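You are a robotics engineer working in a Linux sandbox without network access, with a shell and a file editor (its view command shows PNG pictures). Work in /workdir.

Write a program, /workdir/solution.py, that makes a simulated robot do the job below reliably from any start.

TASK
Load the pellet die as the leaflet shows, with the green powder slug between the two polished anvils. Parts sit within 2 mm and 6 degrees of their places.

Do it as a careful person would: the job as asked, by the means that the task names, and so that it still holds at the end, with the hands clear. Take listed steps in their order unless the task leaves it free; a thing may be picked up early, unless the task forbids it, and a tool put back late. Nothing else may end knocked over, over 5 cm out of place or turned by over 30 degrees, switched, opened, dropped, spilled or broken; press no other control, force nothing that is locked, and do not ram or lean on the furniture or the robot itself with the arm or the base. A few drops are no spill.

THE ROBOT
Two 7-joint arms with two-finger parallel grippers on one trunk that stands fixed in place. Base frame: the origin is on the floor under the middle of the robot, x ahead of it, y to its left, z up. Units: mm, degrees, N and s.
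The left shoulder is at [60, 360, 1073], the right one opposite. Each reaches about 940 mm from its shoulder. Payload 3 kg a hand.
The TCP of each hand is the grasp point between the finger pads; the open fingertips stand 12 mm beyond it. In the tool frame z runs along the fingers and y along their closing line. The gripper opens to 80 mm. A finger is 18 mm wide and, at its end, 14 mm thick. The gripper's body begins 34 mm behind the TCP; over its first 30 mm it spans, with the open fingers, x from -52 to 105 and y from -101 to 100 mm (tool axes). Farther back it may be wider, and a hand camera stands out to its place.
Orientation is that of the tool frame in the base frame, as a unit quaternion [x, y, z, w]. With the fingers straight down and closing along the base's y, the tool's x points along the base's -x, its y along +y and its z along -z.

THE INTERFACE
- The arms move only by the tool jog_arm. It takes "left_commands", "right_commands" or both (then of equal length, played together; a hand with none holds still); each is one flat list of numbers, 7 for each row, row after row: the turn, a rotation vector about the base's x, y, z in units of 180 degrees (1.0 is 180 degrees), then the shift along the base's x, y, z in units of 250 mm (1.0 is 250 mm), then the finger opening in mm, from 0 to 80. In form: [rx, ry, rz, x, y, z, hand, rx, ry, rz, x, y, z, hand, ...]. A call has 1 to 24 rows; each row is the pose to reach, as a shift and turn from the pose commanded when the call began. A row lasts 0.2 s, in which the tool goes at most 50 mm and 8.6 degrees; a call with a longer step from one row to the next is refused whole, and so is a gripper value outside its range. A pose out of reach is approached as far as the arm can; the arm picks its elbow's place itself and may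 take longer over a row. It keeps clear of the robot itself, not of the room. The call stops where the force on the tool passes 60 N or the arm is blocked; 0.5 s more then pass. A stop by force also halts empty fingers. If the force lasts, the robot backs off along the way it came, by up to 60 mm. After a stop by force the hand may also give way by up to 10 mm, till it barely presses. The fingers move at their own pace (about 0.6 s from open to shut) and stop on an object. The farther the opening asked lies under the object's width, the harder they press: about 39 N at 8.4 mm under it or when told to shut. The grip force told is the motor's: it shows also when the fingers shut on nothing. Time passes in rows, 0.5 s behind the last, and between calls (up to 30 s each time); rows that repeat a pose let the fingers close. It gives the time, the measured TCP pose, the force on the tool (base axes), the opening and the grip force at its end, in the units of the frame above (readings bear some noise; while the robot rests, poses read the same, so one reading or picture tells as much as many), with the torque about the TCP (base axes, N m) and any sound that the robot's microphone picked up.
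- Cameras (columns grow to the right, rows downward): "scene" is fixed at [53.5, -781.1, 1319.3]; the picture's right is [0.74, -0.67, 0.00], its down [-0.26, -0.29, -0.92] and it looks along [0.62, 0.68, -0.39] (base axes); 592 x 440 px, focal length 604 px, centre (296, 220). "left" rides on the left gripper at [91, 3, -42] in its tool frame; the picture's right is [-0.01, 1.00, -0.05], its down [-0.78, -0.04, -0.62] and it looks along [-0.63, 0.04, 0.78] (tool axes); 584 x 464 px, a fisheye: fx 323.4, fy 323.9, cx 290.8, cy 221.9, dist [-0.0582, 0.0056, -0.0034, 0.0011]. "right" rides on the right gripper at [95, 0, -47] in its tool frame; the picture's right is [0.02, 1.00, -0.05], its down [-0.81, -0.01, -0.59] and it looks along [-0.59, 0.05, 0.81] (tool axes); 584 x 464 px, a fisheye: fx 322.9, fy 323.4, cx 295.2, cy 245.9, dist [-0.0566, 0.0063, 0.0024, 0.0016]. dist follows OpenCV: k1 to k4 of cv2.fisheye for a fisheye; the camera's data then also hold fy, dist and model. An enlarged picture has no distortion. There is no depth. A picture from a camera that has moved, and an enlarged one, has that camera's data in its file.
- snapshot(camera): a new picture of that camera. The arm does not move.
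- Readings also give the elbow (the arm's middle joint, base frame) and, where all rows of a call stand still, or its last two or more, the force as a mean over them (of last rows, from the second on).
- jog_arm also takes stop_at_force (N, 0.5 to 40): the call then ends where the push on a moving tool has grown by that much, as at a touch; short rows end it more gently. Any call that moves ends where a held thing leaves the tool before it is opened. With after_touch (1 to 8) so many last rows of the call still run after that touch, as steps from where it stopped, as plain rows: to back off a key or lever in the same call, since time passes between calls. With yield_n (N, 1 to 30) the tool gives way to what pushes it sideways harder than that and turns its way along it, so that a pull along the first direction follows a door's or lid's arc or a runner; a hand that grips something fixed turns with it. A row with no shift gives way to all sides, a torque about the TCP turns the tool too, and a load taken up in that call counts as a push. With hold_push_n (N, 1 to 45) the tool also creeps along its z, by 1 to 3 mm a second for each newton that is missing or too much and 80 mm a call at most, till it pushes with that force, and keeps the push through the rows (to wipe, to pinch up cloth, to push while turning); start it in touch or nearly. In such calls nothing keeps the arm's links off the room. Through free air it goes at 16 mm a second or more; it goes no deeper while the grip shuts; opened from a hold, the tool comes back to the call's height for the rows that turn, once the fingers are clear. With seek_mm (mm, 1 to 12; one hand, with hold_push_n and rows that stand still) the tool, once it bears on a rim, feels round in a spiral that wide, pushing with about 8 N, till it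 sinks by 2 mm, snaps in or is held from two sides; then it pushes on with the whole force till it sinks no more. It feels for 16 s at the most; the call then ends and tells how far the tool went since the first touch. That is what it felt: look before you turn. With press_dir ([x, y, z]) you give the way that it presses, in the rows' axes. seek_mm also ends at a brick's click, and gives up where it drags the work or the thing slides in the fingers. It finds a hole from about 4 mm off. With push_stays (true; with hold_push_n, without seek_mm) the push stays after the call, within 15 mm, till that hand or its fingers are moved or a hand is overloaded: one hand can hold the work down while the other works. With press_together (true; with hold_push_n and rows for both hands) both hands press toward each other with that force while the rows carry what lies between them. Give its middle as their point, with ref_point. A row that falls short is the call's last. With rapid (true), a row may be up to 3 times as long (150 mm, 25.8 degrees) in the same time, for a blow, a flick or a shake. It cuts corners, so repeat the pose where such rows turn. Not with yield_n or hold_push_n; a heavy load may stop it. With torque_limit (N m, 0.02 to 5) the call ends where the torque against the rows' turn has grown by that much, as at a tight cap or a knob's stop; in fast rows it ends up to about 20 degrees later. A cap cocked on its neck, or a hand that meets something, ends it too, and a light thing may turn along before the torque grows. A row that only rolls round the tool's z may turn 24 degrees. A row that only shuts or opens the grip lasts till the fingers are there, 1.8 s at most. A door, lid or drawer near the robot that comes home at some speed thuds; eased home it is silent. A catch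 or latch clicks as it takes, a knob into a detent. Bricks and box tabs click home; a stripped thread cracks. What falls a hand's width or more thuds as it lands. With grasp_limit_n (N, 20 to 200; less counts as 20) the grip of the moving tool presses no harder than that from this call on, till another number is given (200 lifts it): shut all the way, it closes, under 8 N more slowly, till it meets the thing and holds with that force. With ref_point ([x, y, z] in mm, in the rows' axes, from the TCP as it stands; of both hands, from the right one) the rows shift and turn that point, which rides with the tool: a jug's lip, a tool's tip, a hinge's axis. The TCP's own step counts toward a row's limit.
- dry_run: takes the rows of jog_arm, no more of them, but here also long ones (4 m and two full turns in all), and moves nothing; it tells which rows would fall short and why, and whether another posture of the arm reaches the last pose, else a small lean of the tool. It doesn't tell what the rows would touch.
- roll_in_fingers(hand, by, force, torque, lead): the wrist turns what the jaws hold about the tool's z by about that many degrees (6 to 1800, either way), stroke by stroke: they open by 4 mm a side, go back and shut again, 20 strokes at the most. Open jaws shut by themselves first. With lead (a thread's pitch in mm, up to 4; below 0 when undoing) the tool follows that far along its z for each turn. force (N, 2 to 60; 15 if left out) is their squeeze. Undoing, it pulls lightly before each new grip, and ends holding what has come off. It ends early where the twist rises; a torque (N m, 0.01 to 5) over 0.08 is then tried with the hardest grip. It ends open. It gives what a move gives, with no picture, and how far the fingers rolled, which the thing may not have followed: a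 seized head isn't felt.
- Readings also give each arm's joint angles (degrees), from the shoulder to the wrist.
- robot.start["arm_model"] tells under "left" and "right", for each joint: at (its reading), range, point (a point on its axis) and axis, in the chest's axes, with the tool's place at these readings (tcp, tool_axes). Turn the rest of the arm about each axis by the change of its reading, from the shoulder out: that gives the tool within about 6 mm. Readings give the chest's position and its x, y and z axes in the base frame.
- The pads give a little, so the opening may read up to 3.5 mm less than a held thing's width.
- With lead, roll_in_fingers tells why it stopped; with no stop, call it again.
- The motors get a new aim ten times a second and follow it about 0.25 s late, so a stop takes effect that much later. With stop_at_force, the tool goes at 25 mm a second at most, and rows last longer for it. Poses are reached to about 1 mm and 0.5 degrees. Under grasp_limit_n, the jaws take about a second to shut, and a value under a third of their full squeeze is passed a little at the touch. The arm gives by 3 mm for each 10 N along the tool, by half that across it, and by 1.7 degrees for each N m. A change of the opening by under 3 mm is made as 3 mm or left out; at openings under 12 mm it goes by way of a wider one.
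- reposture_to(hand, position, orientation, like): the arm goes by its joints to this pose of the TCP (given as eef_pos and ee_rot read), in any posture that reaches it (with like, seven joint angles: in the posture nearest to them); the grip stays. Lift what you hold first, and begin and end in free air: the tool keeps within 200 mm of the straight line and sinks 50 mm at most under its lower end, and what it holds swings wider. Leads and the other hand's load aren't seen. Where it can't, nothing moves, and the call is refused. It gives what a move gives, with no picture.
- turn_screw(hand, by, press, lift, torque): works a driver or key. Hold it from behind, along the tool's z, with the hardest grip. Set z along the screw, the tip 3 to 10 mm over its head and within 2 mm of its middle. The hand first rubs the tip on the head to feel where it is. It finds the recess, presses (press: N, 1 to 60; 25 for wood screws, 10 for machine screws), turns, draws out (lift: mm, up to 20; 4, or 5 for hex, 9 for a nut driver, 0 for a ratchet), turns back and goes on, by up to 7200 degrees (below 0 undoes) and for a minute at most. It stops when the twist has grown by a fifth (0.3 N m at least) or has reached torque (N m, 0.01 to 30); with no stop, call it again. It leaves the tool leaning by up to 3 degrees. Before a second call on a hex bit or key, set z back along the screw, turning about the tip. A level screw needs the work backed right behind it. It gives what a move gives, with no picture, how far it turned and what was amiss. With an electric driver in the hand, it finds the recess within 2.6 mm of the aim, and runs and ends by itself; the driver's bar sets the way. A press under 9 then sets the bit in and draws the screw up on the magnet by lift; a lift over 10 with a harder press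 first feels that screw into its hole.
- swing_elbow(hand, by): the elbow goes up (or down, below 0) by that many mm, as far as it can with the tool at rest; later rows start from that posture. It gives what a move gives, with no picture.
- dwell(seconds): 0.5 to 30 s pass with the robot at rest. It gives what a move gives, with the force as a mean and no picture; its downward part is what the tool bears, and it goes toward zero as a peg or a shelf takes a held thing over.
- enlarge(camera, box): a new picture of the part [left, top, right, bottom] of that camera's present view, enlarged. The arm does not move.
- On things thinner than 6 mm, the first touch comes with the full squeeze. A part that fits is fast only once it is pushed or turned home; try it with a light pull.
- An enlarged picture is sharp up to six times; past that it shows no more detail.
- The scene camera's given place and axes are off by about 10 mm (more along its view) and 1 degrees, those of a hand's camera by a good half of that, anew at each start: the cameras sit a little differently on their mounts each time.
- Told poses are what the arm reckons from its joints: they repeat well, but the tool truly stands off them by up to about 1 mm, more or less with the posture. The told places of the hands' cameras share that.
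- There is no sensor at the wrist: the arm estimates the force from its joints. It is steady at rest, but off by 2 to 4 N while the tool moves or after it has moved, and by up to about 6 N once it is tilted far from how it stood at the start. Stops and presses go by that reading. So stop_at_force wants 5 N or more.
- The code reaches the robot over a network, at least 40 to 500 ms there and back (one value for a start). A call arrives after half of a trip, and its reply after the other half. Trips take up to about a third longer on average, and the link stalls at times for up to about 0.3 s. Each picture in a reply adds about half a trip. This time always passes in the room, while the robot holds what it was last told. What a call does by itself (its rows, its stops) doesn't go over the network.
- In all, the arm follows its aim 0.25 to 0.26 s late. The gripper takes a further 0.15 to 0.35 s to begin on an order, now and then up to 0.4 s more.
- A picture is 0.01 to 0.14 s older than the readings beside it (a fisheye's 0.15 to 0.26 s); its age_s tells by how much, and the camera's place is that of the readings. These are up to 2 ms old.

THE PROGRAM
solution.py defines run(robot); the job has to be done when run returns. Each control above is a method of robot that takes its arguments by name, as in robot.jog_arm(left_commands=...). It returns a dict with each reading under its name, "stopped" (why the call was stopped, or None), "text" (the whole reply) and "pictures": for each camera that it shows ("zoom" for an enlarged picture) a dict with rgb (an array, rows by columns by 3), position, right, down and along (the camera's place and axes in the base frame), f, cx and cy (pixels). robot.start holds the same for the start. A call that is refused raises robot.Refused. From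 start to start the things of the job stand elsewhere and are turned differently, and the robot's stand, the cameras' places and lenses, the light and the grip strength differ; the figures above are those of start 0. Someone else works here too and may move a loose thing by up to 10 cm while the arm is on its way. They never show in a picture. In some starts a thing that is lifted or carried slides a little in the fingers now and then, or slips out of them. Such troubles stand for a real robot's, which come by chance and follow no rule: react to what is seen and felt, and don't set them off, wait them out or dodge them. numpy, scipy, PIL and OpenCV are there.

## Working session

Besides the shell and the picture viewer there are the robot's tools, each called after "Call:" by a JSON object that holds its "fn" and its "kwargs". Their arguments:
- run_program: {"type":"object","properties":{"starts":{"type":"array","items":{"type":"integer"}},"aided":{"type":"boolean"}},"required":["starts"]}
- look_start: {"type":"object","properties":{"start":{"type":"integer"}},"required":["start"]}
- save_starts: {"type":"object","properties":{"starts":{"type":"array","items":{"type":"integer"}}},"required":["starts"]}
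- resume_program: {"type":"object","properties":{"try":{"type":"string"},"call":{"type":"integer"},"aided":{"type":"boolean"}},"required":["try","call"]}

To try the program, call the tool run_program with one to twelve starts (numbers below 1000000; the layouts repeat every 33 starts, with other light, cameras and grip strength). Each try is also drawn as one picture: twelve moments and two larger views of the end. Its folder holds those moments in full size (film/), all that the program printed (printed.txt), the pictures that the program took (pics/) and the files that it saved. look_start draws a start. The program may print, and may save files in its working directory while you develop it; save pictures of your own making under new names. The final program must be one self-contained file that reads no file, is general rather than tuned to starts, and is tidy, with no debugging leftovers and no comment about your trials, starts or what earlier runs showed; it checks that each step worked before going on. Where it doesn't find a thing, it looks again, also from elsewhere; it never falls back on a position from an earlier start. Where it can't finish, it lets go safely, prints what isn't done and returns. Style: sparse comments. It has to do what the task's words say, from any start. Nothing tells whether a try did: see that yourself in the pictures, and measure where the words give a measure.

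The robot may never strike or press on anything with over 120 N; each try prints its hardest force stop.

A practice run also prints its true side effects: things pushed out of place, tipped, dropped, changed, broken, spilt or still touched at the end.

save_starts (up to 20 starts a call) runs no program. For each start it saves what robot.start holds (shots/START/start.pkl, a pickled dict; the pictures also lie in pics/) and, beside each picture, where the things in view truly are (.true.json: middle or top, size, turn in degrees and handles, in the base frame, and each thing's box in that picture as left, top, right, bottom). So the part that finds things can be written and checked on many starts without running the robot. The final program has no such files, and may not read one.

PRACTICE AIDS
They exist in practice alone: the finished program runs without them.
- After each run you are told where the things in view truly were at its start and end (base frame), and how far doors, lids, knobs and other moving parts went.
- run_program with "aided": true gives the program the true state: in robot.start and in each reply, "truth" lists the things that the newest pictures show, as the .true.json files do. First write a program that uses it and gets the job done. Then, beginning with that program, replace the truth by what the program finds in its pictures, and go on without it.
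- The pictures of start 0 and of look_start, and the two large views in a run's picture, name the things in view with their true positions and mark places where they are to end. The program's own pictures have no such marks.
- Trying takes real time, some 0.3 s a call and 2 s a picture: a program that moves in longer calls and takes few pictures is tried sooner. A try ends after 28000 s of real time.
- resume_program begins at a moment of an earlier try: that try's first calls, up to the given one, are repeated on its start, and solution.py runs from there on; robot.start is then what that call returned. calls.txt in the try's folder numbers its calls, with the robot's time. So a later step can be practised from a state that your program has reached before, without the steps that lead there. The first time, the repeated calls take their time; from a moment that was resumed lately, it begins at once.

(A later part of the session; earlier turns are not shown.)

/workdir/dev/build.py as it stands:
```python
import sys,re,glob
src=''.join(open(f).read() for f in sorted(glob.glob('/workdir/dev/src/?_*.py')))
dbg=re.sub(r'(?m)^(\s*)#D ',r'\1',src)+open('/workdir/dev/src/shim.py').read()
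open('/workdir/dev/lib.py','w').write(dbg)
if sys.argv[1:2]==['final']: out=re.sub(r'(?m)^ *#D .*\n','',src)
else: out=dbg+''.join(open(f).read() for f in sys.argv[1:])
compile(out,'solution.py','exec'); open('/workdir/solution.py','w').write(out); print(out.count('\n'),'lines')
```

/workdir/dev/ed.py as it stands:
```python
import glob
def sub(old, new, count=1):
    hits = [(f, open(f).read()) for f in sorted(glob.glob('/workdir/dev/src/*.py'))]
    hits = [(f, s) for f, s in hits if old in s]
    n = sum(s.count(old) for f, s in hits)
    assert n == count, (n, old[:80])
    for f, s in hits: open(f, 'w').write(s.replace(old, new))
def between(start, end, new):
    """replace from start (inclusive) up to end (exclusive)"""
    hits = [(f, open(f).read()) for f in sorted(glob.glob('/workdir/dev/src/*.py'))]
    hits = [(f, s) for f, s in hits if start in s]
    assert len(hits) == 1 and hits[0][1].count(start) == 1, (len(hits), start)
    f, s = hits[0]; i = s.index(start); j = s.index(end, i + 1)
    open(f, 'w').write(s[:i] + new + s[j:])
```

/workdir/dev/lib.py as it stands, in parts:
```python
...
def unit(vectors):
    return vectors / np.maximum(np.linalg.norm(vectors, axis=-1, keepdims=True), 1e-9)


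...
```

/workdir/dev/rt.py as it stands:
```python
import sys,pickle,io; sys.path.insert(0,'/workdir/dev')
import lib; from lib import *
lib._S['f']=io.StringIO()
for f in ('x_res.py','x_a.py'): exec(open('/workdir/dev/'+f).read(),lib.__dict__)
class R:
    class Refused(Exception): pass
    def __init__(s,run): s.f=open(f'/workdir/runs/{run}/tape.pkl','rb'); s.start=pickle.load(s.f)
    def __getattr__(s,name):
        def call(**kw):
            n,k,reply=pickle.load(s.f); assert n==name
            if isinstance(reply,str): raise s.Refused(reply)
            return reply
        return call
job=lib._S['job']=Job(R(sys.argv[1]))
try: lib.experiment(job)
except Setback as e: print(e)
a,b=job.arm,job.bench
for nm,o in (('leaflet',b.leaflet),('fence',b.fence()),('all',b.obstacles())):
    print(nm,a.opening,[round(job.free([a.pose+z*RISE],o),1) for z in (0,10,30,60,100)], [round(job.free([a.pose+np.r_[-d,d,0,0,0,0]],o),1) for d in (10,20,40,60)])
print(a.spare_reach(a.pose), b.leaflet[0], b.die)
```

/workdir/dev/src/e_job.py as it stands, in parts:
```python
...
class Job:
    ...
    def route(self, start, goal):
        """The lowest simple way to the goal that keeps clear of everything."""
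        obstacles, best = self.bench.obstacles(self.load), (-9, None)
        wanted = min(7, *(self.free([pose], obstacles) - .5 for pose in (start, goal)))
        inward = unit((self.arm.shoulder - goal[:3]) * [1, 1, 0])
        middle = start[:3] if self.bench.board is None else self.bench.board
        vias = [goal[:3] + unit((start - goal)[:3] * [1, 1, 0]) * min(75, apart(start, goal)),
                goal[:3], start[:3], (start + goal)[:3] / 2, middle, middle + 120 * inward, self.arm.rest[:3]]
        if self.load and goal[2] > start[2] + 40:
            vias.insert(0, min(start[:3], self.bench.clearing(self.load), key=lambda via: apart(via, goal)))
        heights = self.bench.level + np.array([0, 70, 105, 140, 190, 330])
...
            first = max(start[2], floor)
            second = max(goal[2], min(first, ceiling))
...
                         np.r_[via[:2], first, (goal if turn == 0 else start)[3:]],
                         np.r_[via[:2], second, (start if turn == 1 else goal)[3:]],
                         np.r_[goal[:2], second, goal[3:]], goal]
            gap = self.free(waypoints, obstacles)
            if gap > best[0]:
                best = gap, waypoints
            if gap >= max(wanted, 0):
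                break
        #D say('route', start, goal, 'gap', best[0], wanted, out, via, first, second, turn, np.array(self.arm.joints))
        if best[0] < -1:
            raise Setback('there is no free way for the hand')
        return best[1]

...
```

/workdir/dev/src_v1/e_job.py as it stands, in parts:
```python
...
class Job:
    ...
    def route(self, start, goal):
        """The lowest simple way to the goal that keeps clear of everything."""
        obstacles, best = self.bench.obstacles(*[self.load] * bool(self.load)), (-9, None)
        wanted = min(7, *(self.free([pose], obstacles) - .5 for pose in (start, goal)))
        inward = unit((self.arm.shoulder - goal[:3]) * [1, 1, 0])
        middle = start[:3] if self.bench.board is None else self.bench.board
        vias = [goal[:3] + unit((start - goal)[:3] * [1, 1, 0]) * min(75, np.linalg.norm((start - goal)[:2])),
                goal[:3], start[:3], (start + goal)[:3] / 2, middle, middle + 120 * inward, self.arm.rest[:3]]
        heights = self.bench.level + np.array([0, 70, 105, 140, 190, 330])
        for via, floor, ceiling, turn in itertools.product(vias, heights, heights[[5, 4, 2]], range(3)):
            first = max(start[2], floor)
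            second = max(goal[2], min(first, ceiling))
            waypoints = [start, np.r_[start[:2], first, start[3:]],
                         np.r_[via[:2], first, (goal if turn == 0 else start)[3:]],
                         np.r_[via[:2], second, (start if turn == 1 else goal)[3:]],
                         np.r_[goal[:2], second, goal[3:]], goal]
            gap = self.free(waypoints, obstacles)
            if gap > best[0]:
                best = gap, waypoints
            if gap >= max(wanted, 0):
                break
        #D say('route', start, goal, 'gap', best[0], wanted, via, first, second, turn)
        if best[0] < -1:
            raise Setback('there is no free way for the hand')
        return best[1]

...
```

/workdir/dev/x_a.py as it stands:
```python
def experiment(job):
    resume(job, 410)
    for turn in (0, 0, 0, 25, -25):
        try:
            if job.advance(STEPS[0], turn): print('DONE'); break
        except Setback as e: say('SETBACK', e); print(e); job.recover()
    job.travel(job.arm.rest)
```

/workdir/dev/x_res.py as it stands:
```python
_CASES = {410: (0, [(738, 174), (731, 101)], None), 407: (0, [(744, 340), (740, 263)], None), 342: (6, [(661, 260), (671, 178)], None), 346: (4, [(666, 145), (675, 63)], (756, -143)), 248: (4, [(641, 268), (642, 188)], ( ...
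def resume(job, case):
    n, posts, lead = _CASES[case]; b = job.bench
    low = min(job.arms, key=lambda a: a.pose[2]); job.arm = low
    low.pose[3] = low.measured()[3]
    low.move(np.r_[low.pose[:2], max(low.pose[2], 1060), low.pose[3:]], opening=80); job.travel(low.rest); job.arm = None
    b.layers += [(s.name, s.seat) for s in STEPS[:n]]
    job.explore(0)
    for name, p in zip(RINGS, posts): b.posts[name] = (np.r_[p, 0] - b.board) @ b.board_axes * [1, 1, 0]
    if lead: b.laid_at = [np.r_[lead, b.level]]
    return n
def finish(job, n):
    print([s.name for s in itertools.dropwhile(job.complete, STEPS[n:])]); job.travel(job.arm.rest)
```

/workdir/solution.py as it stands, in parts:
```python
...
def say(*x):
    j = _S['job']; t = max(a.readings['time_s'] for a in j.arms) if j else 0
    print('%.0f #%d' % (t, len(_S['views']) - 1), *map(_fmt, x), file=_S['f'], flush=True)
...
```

```bash
cd /workdir && cat dev/src/a_head.py dev/src/c_arm.py
```

```text
"""Loads the pellet die: large ring, anvil, barrel, slug, anvil, plunger, small ring.

A hand pose is [x, y, z, yaw, lean, roll]: yaw is the bearing of the camera's side and lean raises
that side. A part pose is the middle of its underside and its tilts about the base's x and y.
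"""
import contextlib
import copy
import functools
import itertools
from collections import Counter, namedtuple

import cv2
import numpy as np
from scipy.optimize import least_squares
from scipy.spatial import KDTree
from scipy.spatial.transform import Rotation

UP = np.array([0., 0., 1.])
RISE = np.array([0., 0., 1., 0., 0., 0.])


def pin(radius, height, chamfer):
    return [(0, 0), (radius - chamfer, 0), (radius, chamfer), (radius, height - chamfer),
            (radius - chamfer, height), (0, height)]


def ring(inner, outer):
    return [(inner + 1.4, 0), (outer - 1.5, 0), (outer, 1.45), (outer, 3.55),
            (outer - 1.5, 5), (inner + 1.4, 5), (inner, 3.6), (inner, 1.4)]


# Outlines as (radius, height) at nominal size; their common scale is measured.
PROFILES = {
    'foot': [(0, 0), (39, 0), (40, 1), (40, 19), (39, 20), (17, 20), (17, 25.4), (16.5, 26), (17, 26.5),
             (17, 30.5), (16.5, 31), (11.15, 31), (10.2, 30.1), (10.2, 26.9), (11.1, 26), (0, 26)],
    'small ring': ring(10.25, 17),
    'slug': pin(9.6, 12, .8),
    'barrel': [(17.5, 0), (24.6, 0), (25, .4), (25, 6), (24.6, 6.4), (25, 6.8), (25, 47.5), (24.5, 48),
               (11.4, 48), (10.25, 46.8), (10.25, 6), (17.5, 6)],
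    'large ring': ring(17.25, 24),
    'plunger': pin(9.95, 50, 1.2),
    'anvil': pin(9.95, 16, .85),
}
RADIUS = {name: max(r for r, _ in profile) for name, profile in PROFILES.items()}
HEIGHT = {name: max(z for _, z in profile) for name, profile in PROFILES.items()}
COLOUR = {'small ring': 'red', 'slug': 'green', 'large ring': 'dark'}
RINGS = ('large ring', 'small ring')
RING_WALL = 6.75
WALL_OPENING = 3
# From this tilt on, one side of the large ring stands clear of its post.
TIPPED = 4.5
LEANING = 11
FALLEN = 60

# Heights of the part's underside over the foot's: when looked at, at first touch, when let go and
# when seated. tips is the height of the fingertips over the part's underside.
Step = namedtuple('Step', 'name hover entry release seat tips')
STEPS = (
    Step('large ring', 58, 31, 28.8, 20, 1.6),
    Step('anvil', 56, 31, 26.3, 25.9, 7),
    Step('barrel', 92, 42, 24.4, 24.2, 28),
    Step('slug', 96, 72.2, 68.7, 41.4, 4.8),
    Step('anvil', 96, 72.2, 66, 53.2, 7.6),
    Step('plunger', 100, 72.2, 69, 68.7, 30),
    Step('small ring', 136, 118.7, 84, 72.3, .6),
)

BENCH_GUESS = 850
BOARD_SIZE = np.array([300., 150.])
BOARD_THICKNESS = 10
PEDESTAL_HEIGHT = 8
POST_HEIGHT = 12
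LEAFLET_DEPTH = 193
LEAFLET_TOP = np.array([186., 0., 265.])

# Straight edges of one shut finger, in tool axes.
FINGER_EDGES = np.array([
    [(8.48, 9.54, 10.9), (8.92, 9.38, -5.5)], [(9.2, 8.06, -5.84), (-9.2, 8.06, -5.84)],
    [(8.82, 14.24, 9.19), (8.65, 14.42, -5.31)], [(8.78, 15.59, -5.63), (10.43, 25.41, -22.85)],
    [(-9.2, 8.06, -5.84), (-10.41, 17.18, -21.75)], [(7.03, -.09, 11.09), (6.32, 14.05, 11.69)],
    [(-8.72, 0, -5.36), (-8.92, 9.38, -5.5)], [(8.72, 0, -5.36), (8.92, 9.38, -5.5)]])
# Boxes (low corner, high corner) in tool axes, mirrored in y.
FINGER_BOXES = np.array([
    [(-9, 0, 4), (9, 16, 12)], [(-9, 0, -6), (9, 19, 4)], [(-10.5, 0, -34), (10.5, 26.5, -6)]])
HAND_BOXES = np.array([
    [(-23, -104, -50), (23, 104, -34)], [(-27, -104, -64), (27, 104, -50)],
    [(-32, -104, -100), (32, 104, -64)], [(-53, -18, -87), (-23, 18, -43)],
    [(70, -24, -66), (112, 24, -23)], [(30, -14, -112), (95, 14, -50)],
    [(-46, -46, -160), (46, 46, -100)], [(0, -85, -145), (85, 85, -110)]], float)
# The wrist's boxes have their x toward the shoulder.
WRIST_BOXES = np.array([[(-52, -55, -265), (150, 55, -150)], [(35, -125, -265), (260, 125, -155)]], float)
WRIST_BACK, WRIST_ASIDE, ARM_LENGTH = 207, 88, 719
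LEANS = (0, -8, 10, -15, 18, 25, 32)
ALL_LEANS = LEANS + (-12, -20, 40, 47)


class Setback(Exception):
    """A step went wrong in a way that a new look and a new try may mend."""


def unit(vectors):
    return vectors / np.maximum(np.linalg.norm(vectors, axis=-1, keepdims=True), 1e-9)


def heading(degrees):
    angle = np.radians(degrees)
    return np.stack([np.cos(angle), np.sin(angle), 0 * angle], -1)


def bearing(vectors):
    return np.degrees(np.arctan2(vectors[..., 1], vectors[..., 0]))


def apart(points, other):
    return np.linalg.norm(points[..., :2] - other[..., :2], axis=-1)


def wrapped(degrees, period=360):
    return (degrees + period / 2) % period - period / 2


def circle(radius, height, count):
    return radius * heading(np.arange(count) * 360 / count) + height * UP


def grid(spans, step):
    axes = [step * np.arange(-int(span / step), int(span / step) + 1) for span in spans]
    return np.stack(np.meshgrid(*axes, indexing='ij'), -1).reshape(-1, len(spans))


def corners(box):
    return np.array(list(itertools.product(*np.transpose(box))))


def orientation(poses):
    angles = np.asarray(poses)[..., 3:] * [1, -1, 1] + [0, 0, 180]
    turns = Rotation.from_euler('ZYX', angles.reshape(-1, 3), degrees=True)
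    return turns.as_matrix().reshape(angles.shape + (3,))


def attitude(pose):
    return cv2.Rodrigues(np.radians([pose[3], pose[4], 0.]))[0]


def upright(position):
    return np.r_[position[:3], 0., 0.]


def pointing(position, axis):
    turn = unit(np.cross(UP, axis)) * np.degrees(np.arctan2(np.hypot(*axis[:2]), axis[2]))
    return np.r_[position[:3], turn[:2]]


def tilt(pose):
    return np.hypot(pose[3], pose[4])


def downhill(pose):
    return unit(np.array([pose[4], -pose[3], 0.]))


class Arm:
    def __init__(self, robot, side):
        self.robot, self.side, self.readings = robot, side, dict(robot.start)
        self.mount, self.calibrated = np.zeros(6), False
        self.opening = round(self.width)
        self.pose = np.array([0, 0, 0, 180., 0, 0])
        self.pose = self.measured()
        self.lens = robot.start['pictures'].get(side) or robot.snapshot(camera=side)['pictures'][side]
        self.lens_pose = self.pose.copy()

        model = robot.start['arm_model'][side]
        self.shoulder = np.add(model['point'][0], robot.start['chest position'])
        outward = bearing(np.subtract(model['tcp'], model['point'][0]))
        twist = (bearing(np.array(model['tool_axes'][0])) - outward) % 360
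        ends = twist + np.sign(model['axis'][6][2]) * (np.array(model['range'][6]) - model['at'][6])
        self.twists = np.arange(ends.min() + 12, ends.max() - 11, 8)
        self.rest = np.r_[self.shoulder + [300, 40 * np.sign(self.shoulder[1]), 130], 180, 0, 0]

    @property
    def width(self):
        return self.readings[self.side + '_grip_width']

    @property
    def squeeze(self):
        return self.readings[self.side + '_finger_force']

    @property
    def joints(self):
        return self.readings[self.side + '_joint angles']

    def measured(self):
        angles = Rotation.from_quat(self.readings[self.side + '_ee_rot']).as_euler('ZYX', degrees=True)
        angles = self.pose[3:] + wrapped(angles * [1, -1, 1] - [0, 0, 180] - self.pose[3:])
        return np.r_[self.readings[self.side + '_eef_pos'], angles]

    def from_tool(self, points):
        pose = self.measured()
        return pose[:3] + np.asarray(points) @ orientation(pose).T

    def follow(self, poses, opening=None, **limits):
        """Plays the poses as rows and returns why they were stopped, if they were."""
        if opening is not None:
            self.opening = int(np.clip(round(opening), 0, 80))
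        for start in range(0, len(poses), 24):
            part = np.array(poses[start:start + 24])
            turns = Rotation.from_matrix(orientation(part) @ orientation(self.pose).T).as_rotvec() / np.pi
            rows = np.c_[turns, (part[:, :3] - self.pose[:3]) / 250, np.full(len(part), self.opening)]
            reply = self.robot.jog_arm(**{self.side + '_commands': rows.ravel().tolist()}, **limits)
            self.readings.update(reply)
            self.pose = part[len(part) // 2]
            reached, why = self.measured(), reply['stopped']
            if not why and 'out of reach' in reply['text'] and abs(reached - part[-1]).max() > 2:
                why = 'out of reach'
            self.pose = reached if why or 'seek_mm' in limits else part[-1]
            if why:
                #D say('STOP', why, reached, 'aim', part[-1], reply[self.side + '_ft_force'], self.width, self.squeeze, np.array(self.joints))
                return why
        return None

    def move(self, pose, speed=40, opening=None, rest=0, **limits):
        return self.follow([*path([self.pose, pose], speed)] + [pose] * rest, opening, **limits)

    def grip(self, opening, gently=False):
        self.follow([self.pose] * (6 if gently else 3), opening, grasp_limit_n=20 if gently else 200)

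    def unwind(self):
        """Brings an elbow that has drifted aside back up; for use in free air only."""
        if abs(self.joints[2]) > 25:
            #D say('unwind', np.array(self.joints))
            like = [*self.robot.start[self.side + '_joint angles'][:3], self.joints[3], 0, *self.joints[5:]]
            turn = Rotation.from_matrix(orientation(self.pose)).as_quat()
            with contextlib.suppress(self.robot.Refused):
                self.readings.update(self.robot.reposture_to(
                    hand=self.side, position=self.pose[:3].tolist(), orientation=turn.tolist(), like=like))
                self.pose = self.measured()
            #D say('unwound', np.array(self.joints))

    def settle(self, pose, speed=15):
        """Goes to a pose in free air and takes out what the arm is off by."""
        for _ in range(5):
            why = self.move(pose, speed, rest=1)
            if why and 'left the tool' in why:
                continue
            miss = self.measured() - pose
            off = abs(miss) > .7
            if not off.any():
                return
            #D say('settle miss', miss)
            if why or abs(miss).max() > 12:
                break
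            self.pose = pose + off * np.r_[np.round(miss[:3]), miss[3:]]
        if abs(self.measured() - pose).max() > 1.5:
            self.pose = self.measured()
            raise Setback('the hand did not get to its place')

    def camera(self, poses):
        """Where the camera's eye and axes would be at these poses."""
        eye, axes = mounted(self.lens, self.mount)
        turn = orientation(poses) @ orientation(self.lens_pose).T
        return poses[..., :3] + turn @ (eye - self.lens_pose[:3]), turn @ axes

    def enlarge(self, point, radius):
        eye, axes = self.camera(self.measured())
        rows, columns = self.lens['rgb'].shape[:2]
        half = min(self.lens['f'] * np.arctan(radius / np.linalg.norm(point - eye)), rows / 2 - 1)
        x, y = np.clip(fisheye(self.lens, (point - eye) @ axes), half, [columns - half, rows - half])
        reply = self.robot.enlarge(camera=self.side, box=[int(v) for v in (x - half, y - half, x + half, y + half)])
        self.readings.update(reply)
        picture = reply['pictures']['zoom']
        centre = np.array([picture['cx'], picture['cy']]) - .5
        return View(picture['rgb'], *mounted(picture, self.mount), picture['f'], centre), picture

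    def hide_hand(self, view):
        for box, side in itertools.product(FINGER_BOXES, (-1, 1)):
            view.hide(self.from_tool((corners(box) + [0, self.width / 2, 0]) * [1, side, 1]))
        view.hide(self.from_tool(corners([(-32, -104, -36), (18, 104, -34)])))
        #D record(self, view)
        return view

    def zoom(self, point, radius):
        return self.hide_hand(self.enlarge(point[:3], radius)[0])

    def top_view(self, size=900, focal=290):
        """The whole fisheye picture, redrawn as if the camera looked straight down."""
        reply = self.robot.snapshot(camera=self.side)
        self.readings.update(reply)
        picture = reply['pictures'][self.side]
        eye, axes = mounted(picture, self.mount)
        down = np.diag([1., -1., -1.])
        rays = np.dstack([*np.meshgrid(*[np.arange(size) - size / 2] * 2), np.full((size, size), focal)])
        rays = np.float32(rays) @ np.float32(down @ axes)
        pixels = np.float32(fisheye(picture, rays)) - .5
        view = View(View.sample(picture['rgb'], pixels), eye, down, focal, np.full(2, size / 2))
        inside = (pixels > 3).all(2) & (pixels < np.array(picture['rgb'].shape[1::-1]) - 4).all(2)
        view.clear &= inside & (unit(rays)[..., 2] > .6)
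        view.stand = self.pose
        return self.hide_hand(view)

    def finger_edges(self):
        starts, spans = FINGER_EDGES[:, :1], FINGER_EDGES[:, 1:] - FINGER_EDGES[:, :1]
        points = (starts + np.linspace(.12, .88, 12)[:, None] * spans).reshape(-1, 3) + [0, self.width / 2, 0]
        tangents = np.repeat(unit(spans[:, 0]), 12, 0)
        points, tangents = (np.r_[half, half * [1, -1, 1]] for half in (points, tangents))
        return self.from_tool(points), tangents @ orientation(self.measured()).T

    def calibrate(self):
        """Finds how the camera really sits on the hand from pictures of the fingers."""
        self.mount = np.zeros(6)
        self.grip(24)
        view, _ = self.enlarge(self.from_tool([0, 0, -6]), 70)
        points, tangents = self.finger_edges()
        for spans, step, blur in (((20, 20, 27), 1.5, 3), ((2, 2, 5), .4, 1.5)):
            shifts = self.mount[:3] + grid(spans, step)
            self.mount[:3] = shifts[view.match(points[::2], tangents[::2], -shifts @ view.axes.T, blur)[0].argmax()]
        shots = [(*self.enlarge(self.from_tool([0, 0, -5]), 38), points, tangents)]
        self.grip(80)
        shots += [(*self.enlarge(self.from_tool([3, y, -4]), 22), *self.finger_edges()) for y in (-51, 51)]

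        def errors(mount):
            gaps = []
            for (view, picture, points, _), (_, found, edge, normals) in zip(shots, snaps):
                view.eye, view.axes = mounted(picture, mount)
                gaps.append(((view.project(points[found]) - edge) * normals).sum(1))
            return np.r_[np.concatenate(gaps), mount[3:]]
        for reach in (14, 8, 4, 2.5, 2.5):
            snaps = [view.snap(points, tangents, reach) for view, _, points, tangents in shots]
            self.mount = least_squares(errors, self.mount, loss='cauchy', f_scale=reach / 4).x
            close = abs(errors(self.mount)) < 1
        self.calibrated = close.sum() > .45 * sum(snap[0].sum() for snap in snaps)
        #D say('mount', self.side, self.mount, close.sum() / sum(snap[0].sum() for snap in snaps))

    def spare_reach(self, poses):
        """How much farther the arm could stretch; negative where a pose is out of reach."""
        along = orientation(poses)[..., 2]
        span = poses[..., :3] - WRIST_BACK * along - self.shoulder
        axial = (span * along).sum(-1)
        radial = np.linalg.norm(span - axial[..., None] * along, axis=-1)
        twist = poses[..., 3] - bearing(poses[..., :3] - self.shoulder)
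        turnable = (twist > self.twists[0] - 6) & (twist < self.twists[-1] + 6)
        return np.where(turnable, ARM_LENGTH - np.hypot(axial, radial - WRIST_ASIDE), -1)

    def clearance(self, poses, opening, obstacles):
        """At each pose, the least gap between the hand and the obstacles (x, y, z, radius)."""
        turns = orientation(poses)
        along = turns[..., 2]
        sideways = unit(np.cross(along, self.shoulder - poses[:, :3]))
        wrist = np.stack([np.cross(sideways, along), sideways, along], -1)
        offsets = (obstacles[:, :3] - poses[:, None, :3]).astype(np.float32)
        gaps = np.inf
        for axes, boxes in ((turns, np.r_[FINGER_BOXES + [0, opening / 2, 0], HAND_BOXES]), (wrist, WRIST_BOXES)):
            x, y, z = np.ascontiguousarray(np.moveaxis(offsets @ axes.astype(np.float32), -1, 0))
            for low, high in boxes.astype(np.float32):
                outside = sum((v - np.clip(v, a, b)) ** 2 for v, a, b in zip((x, abs(y), z), low, high))
                gaps = np.minimum(gaps, outside)
        return (np.sqrt(gaps) - obstacles[:, 3]).min(1, initial=99)


def path(waypoints, speed):
    """Poses along the waypoints, at most speed (mm) and 8 degrees apart."""
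    poses = []
    for start, end in zip(waypoints, waypoints[1:]):
        count = np.ceil(max(np.linalg.norm(end[:3] - start[:3]) / speed, np.linalg.norm(end[3:] - start[3:]) / 8))
        poses.extend(np.linspace(start, end, int(count) + 1)[1:])
    return np.array(poses or waypoints[-1:])


class Grip(namedtuple('Grip', 'lean tips width aside')):
    """A way to hold a part: the fingers' lowest corner is `tips` over its underside, `aside` of its axis."""

    def pose(self, part_pose, yaw):
        yaw = np.asarray(yaw, float)
        cos, sin = np.cos(np.radians(self.lean)), np.sin(np.radians(self.lean))
        pad = np.clip(-self.lean / (8 if self.tips > 3 else 3), -5, 5)
        held = part_pose[:3] + (self.aside * heading(yaw - 90) + 2.5 * UP) @ attitude(part_pose).T
        tcp = held - (pad * cos + 9 * sin) * heading(yaw) + (self.tips - 2.5 + 12 * cos + 8.5 * abs(sin)) * UP
        return np.concatenate([tcp, np.stack([yaw, 0 * yaw + self.lean, 0 * yaw], -1)], -1)


class SlopingGrip(Grip):
    """A grip in which the hand also takes on the part's tilt; the camera's side has to be uphill."""

    def pose(self, part_pose, yaw):
        poses = super().pose(np.zeros(5), yaw)
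        poses[..., :3] = part_pose[:3] + poses[..., :3] @ attitude(part_pose).T
        poses[..., 4] += tilt(part_pose)
        return poses
```

```bash
cd /workdir && cat dev/src/d_bench.py
```

```text
# The ways in which a ring that has fallen is looked for: level, then tilted toward all sides.
SLANTS = np.r_[circle(0, 0, 1), circle(12, 0, 6), circle(23, 0, 10), circle(36, 8, 14)]
SLANTS = np.pad(np.roll(SLANTS, 1, 1), [(0, 0), (2, 0)])
# How far beyond the board's ends and sides a lost part is looked for.
STRAYING = (240, 90)
PUSHES = np.arange(0, 51, 5)
ELBOW_ROOM = 150


class Part:
    def __init__(self, name, pose):
        self.name, self.pose, self.origin, self.misses = name, pose, pose[:3], 0


def column(pose, radius, height):
    """An upright cylinder as obstacle points."""
    rims = [circle(radius, z, int(radius) + 4) for z in np.arange(height, 0, -14)]
    points = np.concatenate(rims + [circle(radius / 2, height, 4)]) @ attitude(pose).T + pose[:3]
    return np.c_[points, np.full(len(points), 2.)]


def easel():
    """Points of the leaflet's easel from a front corner: x toward its back, y along it."""
    slope = np.linspace(0, 1, 41)[:, None] * LEAFLET_TOP
    panel = [slope[i % 2::2] + [0, y, 0] for i, y in enumerate((15, 30, 50, 75, 100, 130, 160))]
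    strut = np.linspace([LEAFLET_DEPTH, 60, 0], .7 * LEAFLET_TOP + [0, 60, 0], 12)
    return np.concatenate([slope, *panel, strut, (strut + [0, 60, 0]) / 2])


def wood_maps(views, cells):
    pixels = [view.project(cells) for view in views]
    seen = np.array([view.sample(view.clear, p) > 0 for view, p in zip(views, pixels)])
    return np.array([view.tone('wood', p) for view, p in zip(views, pixels)]) * seen, seen


def peaks(cells, scores, count, spacing):
    found = []
    while len(found) < count and len(cells):
        found.append(cells[scores.argmax()])
        others = apart(cells, found[-1]) >= spacing
        cells, scores = cells[others], scores[others]
    return found


class Bench:
    """What has been seen of the things on the bench."""

    def __init__(self):
        self.level, self.scale = BENCH_GUESS, 1.
        self.board = self.board_axes = self.board_size = self.die = None
        self.layers = [('foot', 0)]
        self.parts, self.posts, self.doubts, self.laid_at = [], {}, [], []
        self.leaflet = np.zeros((0, 4))

    def shape(self, name):
        return Shape(self.layers if name == 'foot' else [(name, 0)], self.scale)

    def middle(self, name, pose):
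        return pose[:3] + attitude(pose) @ UP * HEIGHT[name] * self.scale / 2

    def hull(self, name, pose, margin=.5):
        rims = [circle(RADIUS[name] * self.scale + margin, HEIGHT[name] * self.scale * z, 24) for z in (0, .5, 1)]
        return np.concatenate(rims) @ attitude(pose).T + pose[:3]

    def on_board(self, points, inset=0):
        local = (points[..., :3] - self.board) @ self.board_axes
        return (abs(local[..., :2]) < self.board_size / 2 - inset).all(-1)

    def around_board(self, margin, step):
        """Cells on the board and on the bench around it, each at the height of its surface."""
        cells = grid((*self.board_size / 2 + margin, 0), step) @ self.board_axes.T + self.board
        cells[~self.on_board(cells), 2] = self.level
        return cells

    def post(self, name):
        return self.board + self.board_axes @ self.posts[name]

    def on_post(self, points):
        return sum(apart(points, self.post(name)) < RADIUS[name] for name in self.posts) > 0

    def on_die(self, points, inset=0):
        return apart(points, self.die) < RADIUS['foot'] * self.scale - inset

    def ground(self, points, inset=0):
        return self.level + BOARD_THICKNESS * (self.board is not None and self.on_board(points, inset))

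    def surface(self, points):
        rise = PEDESTAL_HEIGHT * self.on_post(points) + STEPS[0].seat * self.scale * self.on_die(points)
        return self.ground(points) + rise

    def grounded(self, poses, opening):
        """At each pose, whether the hand would meet the bench or the board."""
        half = np.concatenate([*map(corners, HAND_BOXES), corners(FINGER_BOXES[0]) + [0, opening / 2, -3]])
        points = poses[..., None, :3] + np.r_[half, half * [1, -1, 1]] @ orientation(poses).swapaxes(-1, -2)
        return (points[..., 2] < self.ground(points, -2) + .5).any(-1)

    def room(self, points, handled=None):
        return KDTree(self.obstacles(handled)[:, :2]).query(points[..., :2])[0]

    def free_spots(self, radius, far_from=None):
        cells = self.around_board(-radius - 5, 4)
        if far_from is not None:
            cells = cells[apart(cells, far_from) > ELBOW_ROOM + 10]
        room = self.room(cells) - radius
        roomy = room >= min(7, room.max())
        return [upright(cell) for cell in peaks(cells[roomy], room[roomy], 8, 25)]

    def clearing(self, part):
        """The open place on the board nearest to the die, from which a fallen part is easily taken up."""
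        cells = self.around_board(-40, 4)
        return cells[(apart(cells, self.die) - 3 * self.room(cells, part).clip(0, 30)).argmin()]

    def gains(self, part, ways):
        """What each of the pushes along each way gains in room and in nearness, if the part then lies level."""
        hulls = self.hull(part.name, part.pose, -.5) + PUSHES[:, None, None, None] * ways[:, None]
        gaps, middles = self.room(hulls, part).min(-1), hulls.mean(2)
        outward, floors = abs((hulls - self.board) @ self.board_axes[:, 1]).max(-1), self.ground(hulls)
        good = (floors == floors[0].min()).all(-1) & (outward <= np.maximum(outward[0], self.board_size[1] / 2))
        room, distance = self.room(middles, part).clip(0, 70), apart(middles, np.zeros(2))
        for margins in (gaps, room - RADIUS[part.name] * self.scale):
            good &= np.minimum.accumulate(margins) > np.minimum(margins[0], 4) - 1.5
        good &= ~self.on_die(hulls, 1).any(-1)
        roomier = room - room[0] + 25 * (LEANING < tilt(part.pose) < 90 - LEANING)
        gains = roomier + .7 * (distance[0] - distance)
        return np.where(good & (np.maximum(roomier, gains) > 1) & (PUSHES > 5)[:, None], gains, -np.inf)

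    def may_be_back(self, direction):
        """The robot stands at the bench's front or at its end, and then either side may be the back."""
        return self.board @ direction > -350

    def fence(self):
        """Stands for the equipment behind the board."""
        points = np.zeros((0, 3))
        for outward in filter(self.may_be_back, np.outer([-1, 1], self.board_axes[:, 1])):
            distance = max([135] + [(pose[:3] - self.board) @ outward + 85 for _, pose in self.things()])
            wall = grid((360, 0, 20), 20) @ self.board_axes.T
            points = np.r_[points, wall + self.board + min(distance, 165) * outward + 55 * UP]
        return np.c_[points, np.full(len(points), 7.)]

    def things(self, handled=None, die=True):
        """The names and poses of the die's layers and of the loose parts."""
        layers = self.layers if die and self.die is not None else []
        return ([(name, upright(self.die[:3] + z * self.scale * UP)) for name, z in layers]
                + [(part.name, part.pose) for part in self.parts if part is not handled])

    def obstacles(self, handled=None, die=True):
        """Points (x, y, z, radius) of all things but the handled part and its post."""
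        if self.board is None:
            return self.leaflet
        k, clouds = self.scale, [self.leaflet, self.fence()]
        clouds += [column(pose, RADIUS[name] * k, HEIGHT[name] * k) for name, pose in self.things(handled, die)]
        for name in self.posts:
            if not (handled and handled.name == name and self.on_post(handled.pose)):
                clouds.append(column(upright(self.post(name)), RADIUS[name] * .95, POST_HEIGHT - 1))
        return np.concatenate(clouds)

    def find_board(self, views, known_size=False):
        step = 2
        cells = grid((450, 600, 0), step).reshape(451, 601, 3) + [620, 0, self.level + BOARD_THICKNESS]
        wood, seen = wood_maps(views, cells)
        mask = (wood.sum(0) > .7 * seen.sum(0)).astype(np.uint8)
        mask = cv2.morphologyEx(mask, cv2.MORPH_OPEN, np.ones((3, 3), np.uint8))
        mask = cv2.morphologyEx(mask, cv2.MORPH_CLOSE, np.ones((5, 5), np.uint8))
        best, most = None, .2
        for contour in cv2.findContours(mask, cv2.RETR_EXTERNAL, cv2.CHAIN_APPROX_SIMPLE)[0]:
            sides = np.sort(cv2.minAreaRect(contour)[1])[::-1] * step
            likeness = cv2.contourArea(contour) * step ** 2 / np.maximum(sides, BOARD_SIZE).prod()
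            if likeness > most:
                best, most = contour, likeness
        if best is None:
            return False
        inside = cells[cv2.drawContours(np.zeros_like(mask), [best], 0, 1, cv2.FILLED) > 0]
        rim = cells[tuple(cv2.convexHull(best)[:, 0, ::-1].T)]
        sides = np.roll(rim, 1, 0) - rim
        angles = np.arange(0, 90, .5)
        agreement = np.exp(-wrapped(bearing(sides) - angles[:, None], 90) ** 2 / 8)
        yaw = angles[(agreement @ np.linalg.norm(sides, axis=1)).argmax()]
        if np.ptp(inside @ heading(yaw)) < np.ptp(inside @ heading(yaw + 90)):
            yaw += 90
        if self.board_axes is not None and heading(yaw) @ self.board_axes[:, 0] < 0:
            yaw += 180
        axes = np.stack([heading(yaw), heading(yaw + 90), UP], 1)
        low, high = np.percentile(inside @ axes, [1.5, 98.5], axis=0)
        size = (high - low)[:2] / .97
        #D say('board', axes @ (low + high) / 2, yaw, size, most, board_truth())
        if known_size and abs(size - self.board_size).max() > 10:
            return False
        self.board, self.board_axes, self.board_size = axes @ (low + high) / 2, axes, size
        return True

    def find_level(self, views):
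        """Finds where the views agree best on the wood; the parts on it make that seem 9 mm too high."""
        cells = grid((200, 120, 0), 2).reshape(201, 121, 3) @ self.board_axes.T + self.board

        def disagreement(rise):
            wood, seen = wood_maps(views, cells + rise * UP)
            return wood.std(0)[seen.all(0)].sum() / (1 + wood.mean(0)[seen.all(0)].sum())
        self.level += min(range(-30, 51, 2), key=disagreement) - 9

    def colour_share(self, name, views, positions, pose=np.zeros(5)):
        top = [r for r, z in PROFILES[name] if z == HEIGHT[name]]
        face = circle(32, 20, 8) if name == 'foot' else circle(np.mean(top), HEIGHT[name], 8)
        right = seen = 0
        for view in views:
            pixels = view.project(positions[:, None] + face @ attitude(pose).T * self.scale)
            clear = view.sample(view.clear, pixels)
            right = right + (clear * view.tone(COLOUR.get(name, 'steel'), pixels)).sum(1)
            seen = seen + clear.sum(1)
        return right / np.maximum(seen, 3)

    def likely_poses(self, name, views, cells, slant):
        """The poses at which the views show a rim of the part's size and colour."""
        rim = circle(RADIUS[name] - .4, max(z for r, z in PROFILES[name] if r == RADIUS[name]), 20) * self.scale
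        turn, cells = attitude(slant).T, cells + slant[:3]
        middle = cells.mean(0)
        edges, seen = sum(view.match(rim @ turn + middle, unit(np.cross(UP, rim)) @ turn, cells - middle, 1.5)
                          for view in views)
        scores = edges / (seen + 8)
        best = np.argsort(scores)[-3000:]
        scores = scores[best] * (.3 + self.colour_share(name, views, cells[best], slant))
        return [np.r_[cell, slant[3:]] for cell in peaks(cells[best], scores, 2 if slant.any() else 8, 6)]

    def weigh(self, name, views, pose, rise):
        """The best fit near the pose and how well the views bear it out."""
        shape = self.shape(name)
        pose, score = shape.search(views, pose, grid((4, 4, rise), 1), 1)
        score *= .3 + .7 * self.colour_share(name, views, pose[None, :3], pose)[0]
        return score * .8 ** sum(apart(pose, doubt) < 6 for doubt in self.doubts), pose

    def find(self, name, views, cells, rise, slants=SLANTS[:1]):
        poses = [pose for slant in slants for pose in self.likely_poses(name, views, cells, slant)]
        fits = [self.weigh(name, views, pose, rise) for pose in poses]
        #D say('find', name, np.sort([f[0] for f in fits])[::-1][:4] * 100, err(name, max(fits, key=lambda fit: fit[0])[1], self.scale))
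        return max(fits, key=lambda fit: fit[0])

    def find_foot(self, views):
        """Finds the bare foot, whose scale is not known yet."""
        cells, fits = self.around_board(230, 3), []
        cells = cells[~self.on_board(cells, -25)]
        for self.scale in np.arange(.9, 1.12, .04):
            fits.append((*self.find('foot', views, cells, 5), self.scale))
        score, die, self.scale = max(fits, key=lambda fit: fit[0])
        if score > .2:
            self.die = die
        return score > .2

    def find_die(self, views):
        score, die = self.weigh('foot', views, self.die, 1)
        #D say('weigh die', score, err('foot', die, self.scale))
        if score < .3:
            cells = self.around_board(300, 2)
            score, die = self.find('foot', views, cells[apart(cells, self.die) < 140], 2)
        if score > .2:
            self.die = np.r_[die[:2], self.die[2:]]
        return score > .2

    def doubt(self, part):
        self.doubts.append(part.pose[:2])
        self.parts.remove(part)

    def leave(self, part, spot):
        """Notes that a part is now near the spot and has to be found anew."""
        self.laid_at = [np.r_[spot[:2], self.ground(spot)]]
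        self.parts.remove(part)

    def missing(self):
        wanted = Counter(step.name for step in STEPS[len(self.layers) - 1:])
        return sorted((wanted - Counter(part.name for part in self.parts)).elements(), key=list(PROFILES).index)

    def find_parts(self, views):
        """Confirms the loose parts where they were and searches for those that are not there."""
        for part in list(self.parts):
            score, pose = self.weigh(part.name, views, part.pose, 1)
            #D say('weigh', part.name, score, err(part.name, pose, self.scale))
            part.pose = np.r_[pose[:2], part.pose[2:]]
            if score < .3:
                self.parts.remove(part)
        for name in self.missing():
            if name in RINGS or not (self.doubts or self.laid_at):
                self.find_part(name, views)

    def unexplained(self, view):
        """The view with the known parts blanked out, so that their edges are not taken for another's."""
        return view.without(self.hull(name, pose, 3) for name, pose in self.things()[1:])

    def unscreened(self, view, part):
        """The view with the things that stand in front of the part blanked out."""
        return view.without(self.hull(name, pose, 2) for name, pose in self.things(part)[1:]
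                            if apart(pose, view.eye) < apart(part.pose, view.eye))

    def vacant_cells(self, name):
        cells, is_ring = self.around_board(STRAYING, 2), name in RINGS
        for other, pose in [('foot', self.die)] * (not is_ring) + [(part.name, part.pose) for part in self.parts]:
            cells = cells[apart(cells, pose) / self.scale > RADIUS[other] + RADIUS[name] - (12 if is_ring else 3)]
        return np.c_[cells[:, :2], self.surface(cells) + is_ring * PEDESTAL_HEIGHT / 2]

    def find_part(self, name, views):
        """Searches the board, and for a ring the bench too; there, much else looks like a steel part."""
        cells, views, is_ring = self.vacant_cells(name), list(map(self.unexplained, views)), name in RINGS
        areas = [self.on_board(cells, -5)] + [~self.on_board(cells)] * is_ring
        slants = [SLANTS[:1]] + [SLANTS[1:]] * (name in self.posts)
        for area, slant in itertools.product(areas, slants):
            score, pose = self.find(name, views, cells[area], 6 if is_ring else 2, slant)
            if score > .3:
                if is_ring and name not in self.posts:
                    self.posts[name] = (pose[:3] - self.board) @ self.board_axes * [1, 1, 0]
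                if not tilt(pose):
                    pose[2] = self.surface(pose)
                return self.parts.append(Part(name, pose))

    def novelties(self, pairs):
        """Spots where something unknown has turned up between the old picture and the new view of a pair."""
        cells = self.around_board(STRAYING, 5)
        cells[:, 2] = self.surface(cells)
        change = seen = np.zeros(len(cells))
        for old, new in pairs:
            differs = (np.linalg.norm(shades(new.smooth) - shades(old), axis=2) > .3) & (new.tones['wood'] == 0)
            blots = cv2.GaussianBlur(np.float32(differs * new.clear), (0, 0), 7)
            pixels = new.project(cells + 10 * UP)
            change, seen = change + new.sample(blots * new.clear, pixels), seen + new.sample(new.clear, pixels)
        scores = change / (seen + 1) * .7 ** sum(apart(cells, doubt) < 20 for doubt in self.doubts)
        #D say('novelties', [(s - self.die[:3], scores[apart(cells, s).argmin()]) for s in peaks(cells, scores, 4, 30)])
        return peaks(cells[scores > .2], scores[scores > .2], 3, 30)

    def find_on_shaft(self, step, view):
        """Finds a ring anywhere between the top of its shaft and its seat."""
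        shape = self.shape(step.name)
        heights = np.arange(step.entry - 4, step.seat, -9) * self.scale
        return best_fit(shape.locate_ring(view, upright(self.die[:3] + z * UP), 12, 7) for z in heights)

    def find_leaflet(self, views):
        """Fits the end of the leaflet's easel that is next to the die, by its bright edges."""
        outward = self.board_axes[:, 0] * np.sign((self.die[:3] - self.board) @ self.board_axes[:, 0])
        run = np.linspace(.06, .94, 8)[:, None]
        edges = np.concatenate([run * [LEAFLET_DEPTH, 0, 0], run * LEAFLET_TOP * .45, run * [0, 70, 0],
                                run[::2] * [0, 40, 0] + [LEAFLET_DEPTH, 0, 0]]) + 2 * UP
        inward = np.repeat([[0, 1, 0], [0, 1, 0], [.6, 0, .8], [-1, 0, 0]], [8, 8, 8, 4], 0)

        def search(yaws, side, cells, gap):
            fits = []
            for yaw in yaws:
                axes, sums, count = np.stack([heading(yaw + 90 * side), heading(yaw), UP]), 0, 0
                for view in views:
                    pixels = [view.project(cells[:, None] + (edges + way * inward) @ axes) for way in (gap, -gap)]
                    inner, outer = (view.tone('grey', p) for p in pixels)
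                    seen = view.sample(view.clear, pixels[0]) * view.sample(view.clear, pixels[1])
                    sums = sums + (seen * np.clip(5 * (inner - outer) / (inner + outer + .08), -.3, 1)).sum(1)
                    count = count + seen.sum(1)
                scores = sums / (count + 15)
                fits.append((scores.max(), yaw, side, cells[scores.argmax()], axes))
            return max(fits, key=lambda fit: fit[0])
        cells = grid((120, 220, 0), 5) @ self.board_axes.T + self.die[:3] + 150 * outward
        sides = [side for side in (-1, 1) if self.may_be_back(heading(bearing(outward) + 90 * side))]
        rough = [search(bearing(outward) + np.arange(-27, 28, 3), side, cells, 5) for side in sides]
        fine = [search(yaw + np.arange(-3, 3.1, .5), side, corner + grid((7, 7, 0), 1), 2)
                for _, yaw, side, corner, _ in rough]
        best = max(fit[0] for fit in fine)
        #D for f in fine: say('leaflet', f[0], f[3] + np.array([96.5, 210, 0]) @ f[4], bearing(f[4][1]), leaflet_truth())
        if best > .3:
            points = np.vstack([easel() @ axes + corner for score, *_, corner, axes in fine if score > .8 * best])
            self.leaflet = np.c_[points, np.full(len(points), 7.)]
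            #D for v in views: v.rec['marks'].append(v.project(points))
        return best > .3
```

```bash
cd /workdir/dev && python3 - <<'EOF'
from ed import *
between("""        heights = self.bench.level + np.array([0, 70, 105, 140, 190, 330])
""", """                         np.r_[via[:2], first, (goal if turn == 0 else start)[3:]],""",
"""        heights = self.bench.level + np.array([0, 70, 105, 140, 190, 330])
        exits = [start[:3], start[:3] + 70 * unit((middle - start[:3]) * [1, 1, 0])]
        for out, via, floor, ceiling, turn in itertools.product(exits, vias, heights, heights[[5, 4, 2]], range(3)):
            first = max(start[2], floor)
            second = max(goal[2], min(first, ceiling))
            waypoints = [start, np.r_[out, start[3:]], np.r_[out[:2], first, start[3:]],
""")
sub("'gap', best[0], wanted, via, first", "'gap', best[0], wanted, out, via, first")
EOF
cd /workdir && python3 dev/build.py && timeout 500 python3 dev/rt.py 084_start410 2>&1 | tail -8
```

```text
1862 lines
  File "/workdir/dev/lib.py", line 1078, in travel
    why = self.arm.follow(path(waypoints or self.route(self.arm.pose, goal), 30 if self.load else 45))
  File "/workdir/dev/lib.py", line 458, in follow
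    reply = self.robot.jog_arm(**{self.side + '_commands': rows.ravel().tolist()}, **limits)
  File "/workdir/dev/rt.py", line 10, in call
    n,k,reply=pickle.load(s.f); assert n==name
              ~~~~~~~~~~~^^^^^
EOFError: Ran out of input
```

```bash
cd /workdir && cp -r dev/src dev/src_bak_085 && python3 dev/build.py final && awk 'length>120' solution.py | wc -l && grep -c "#D\|say(" solution.py; python3 -m pyflakes solution.py 2>&1 | head
```

```text
1774 lines
0
0
python3.13: No module named pyflakes
```

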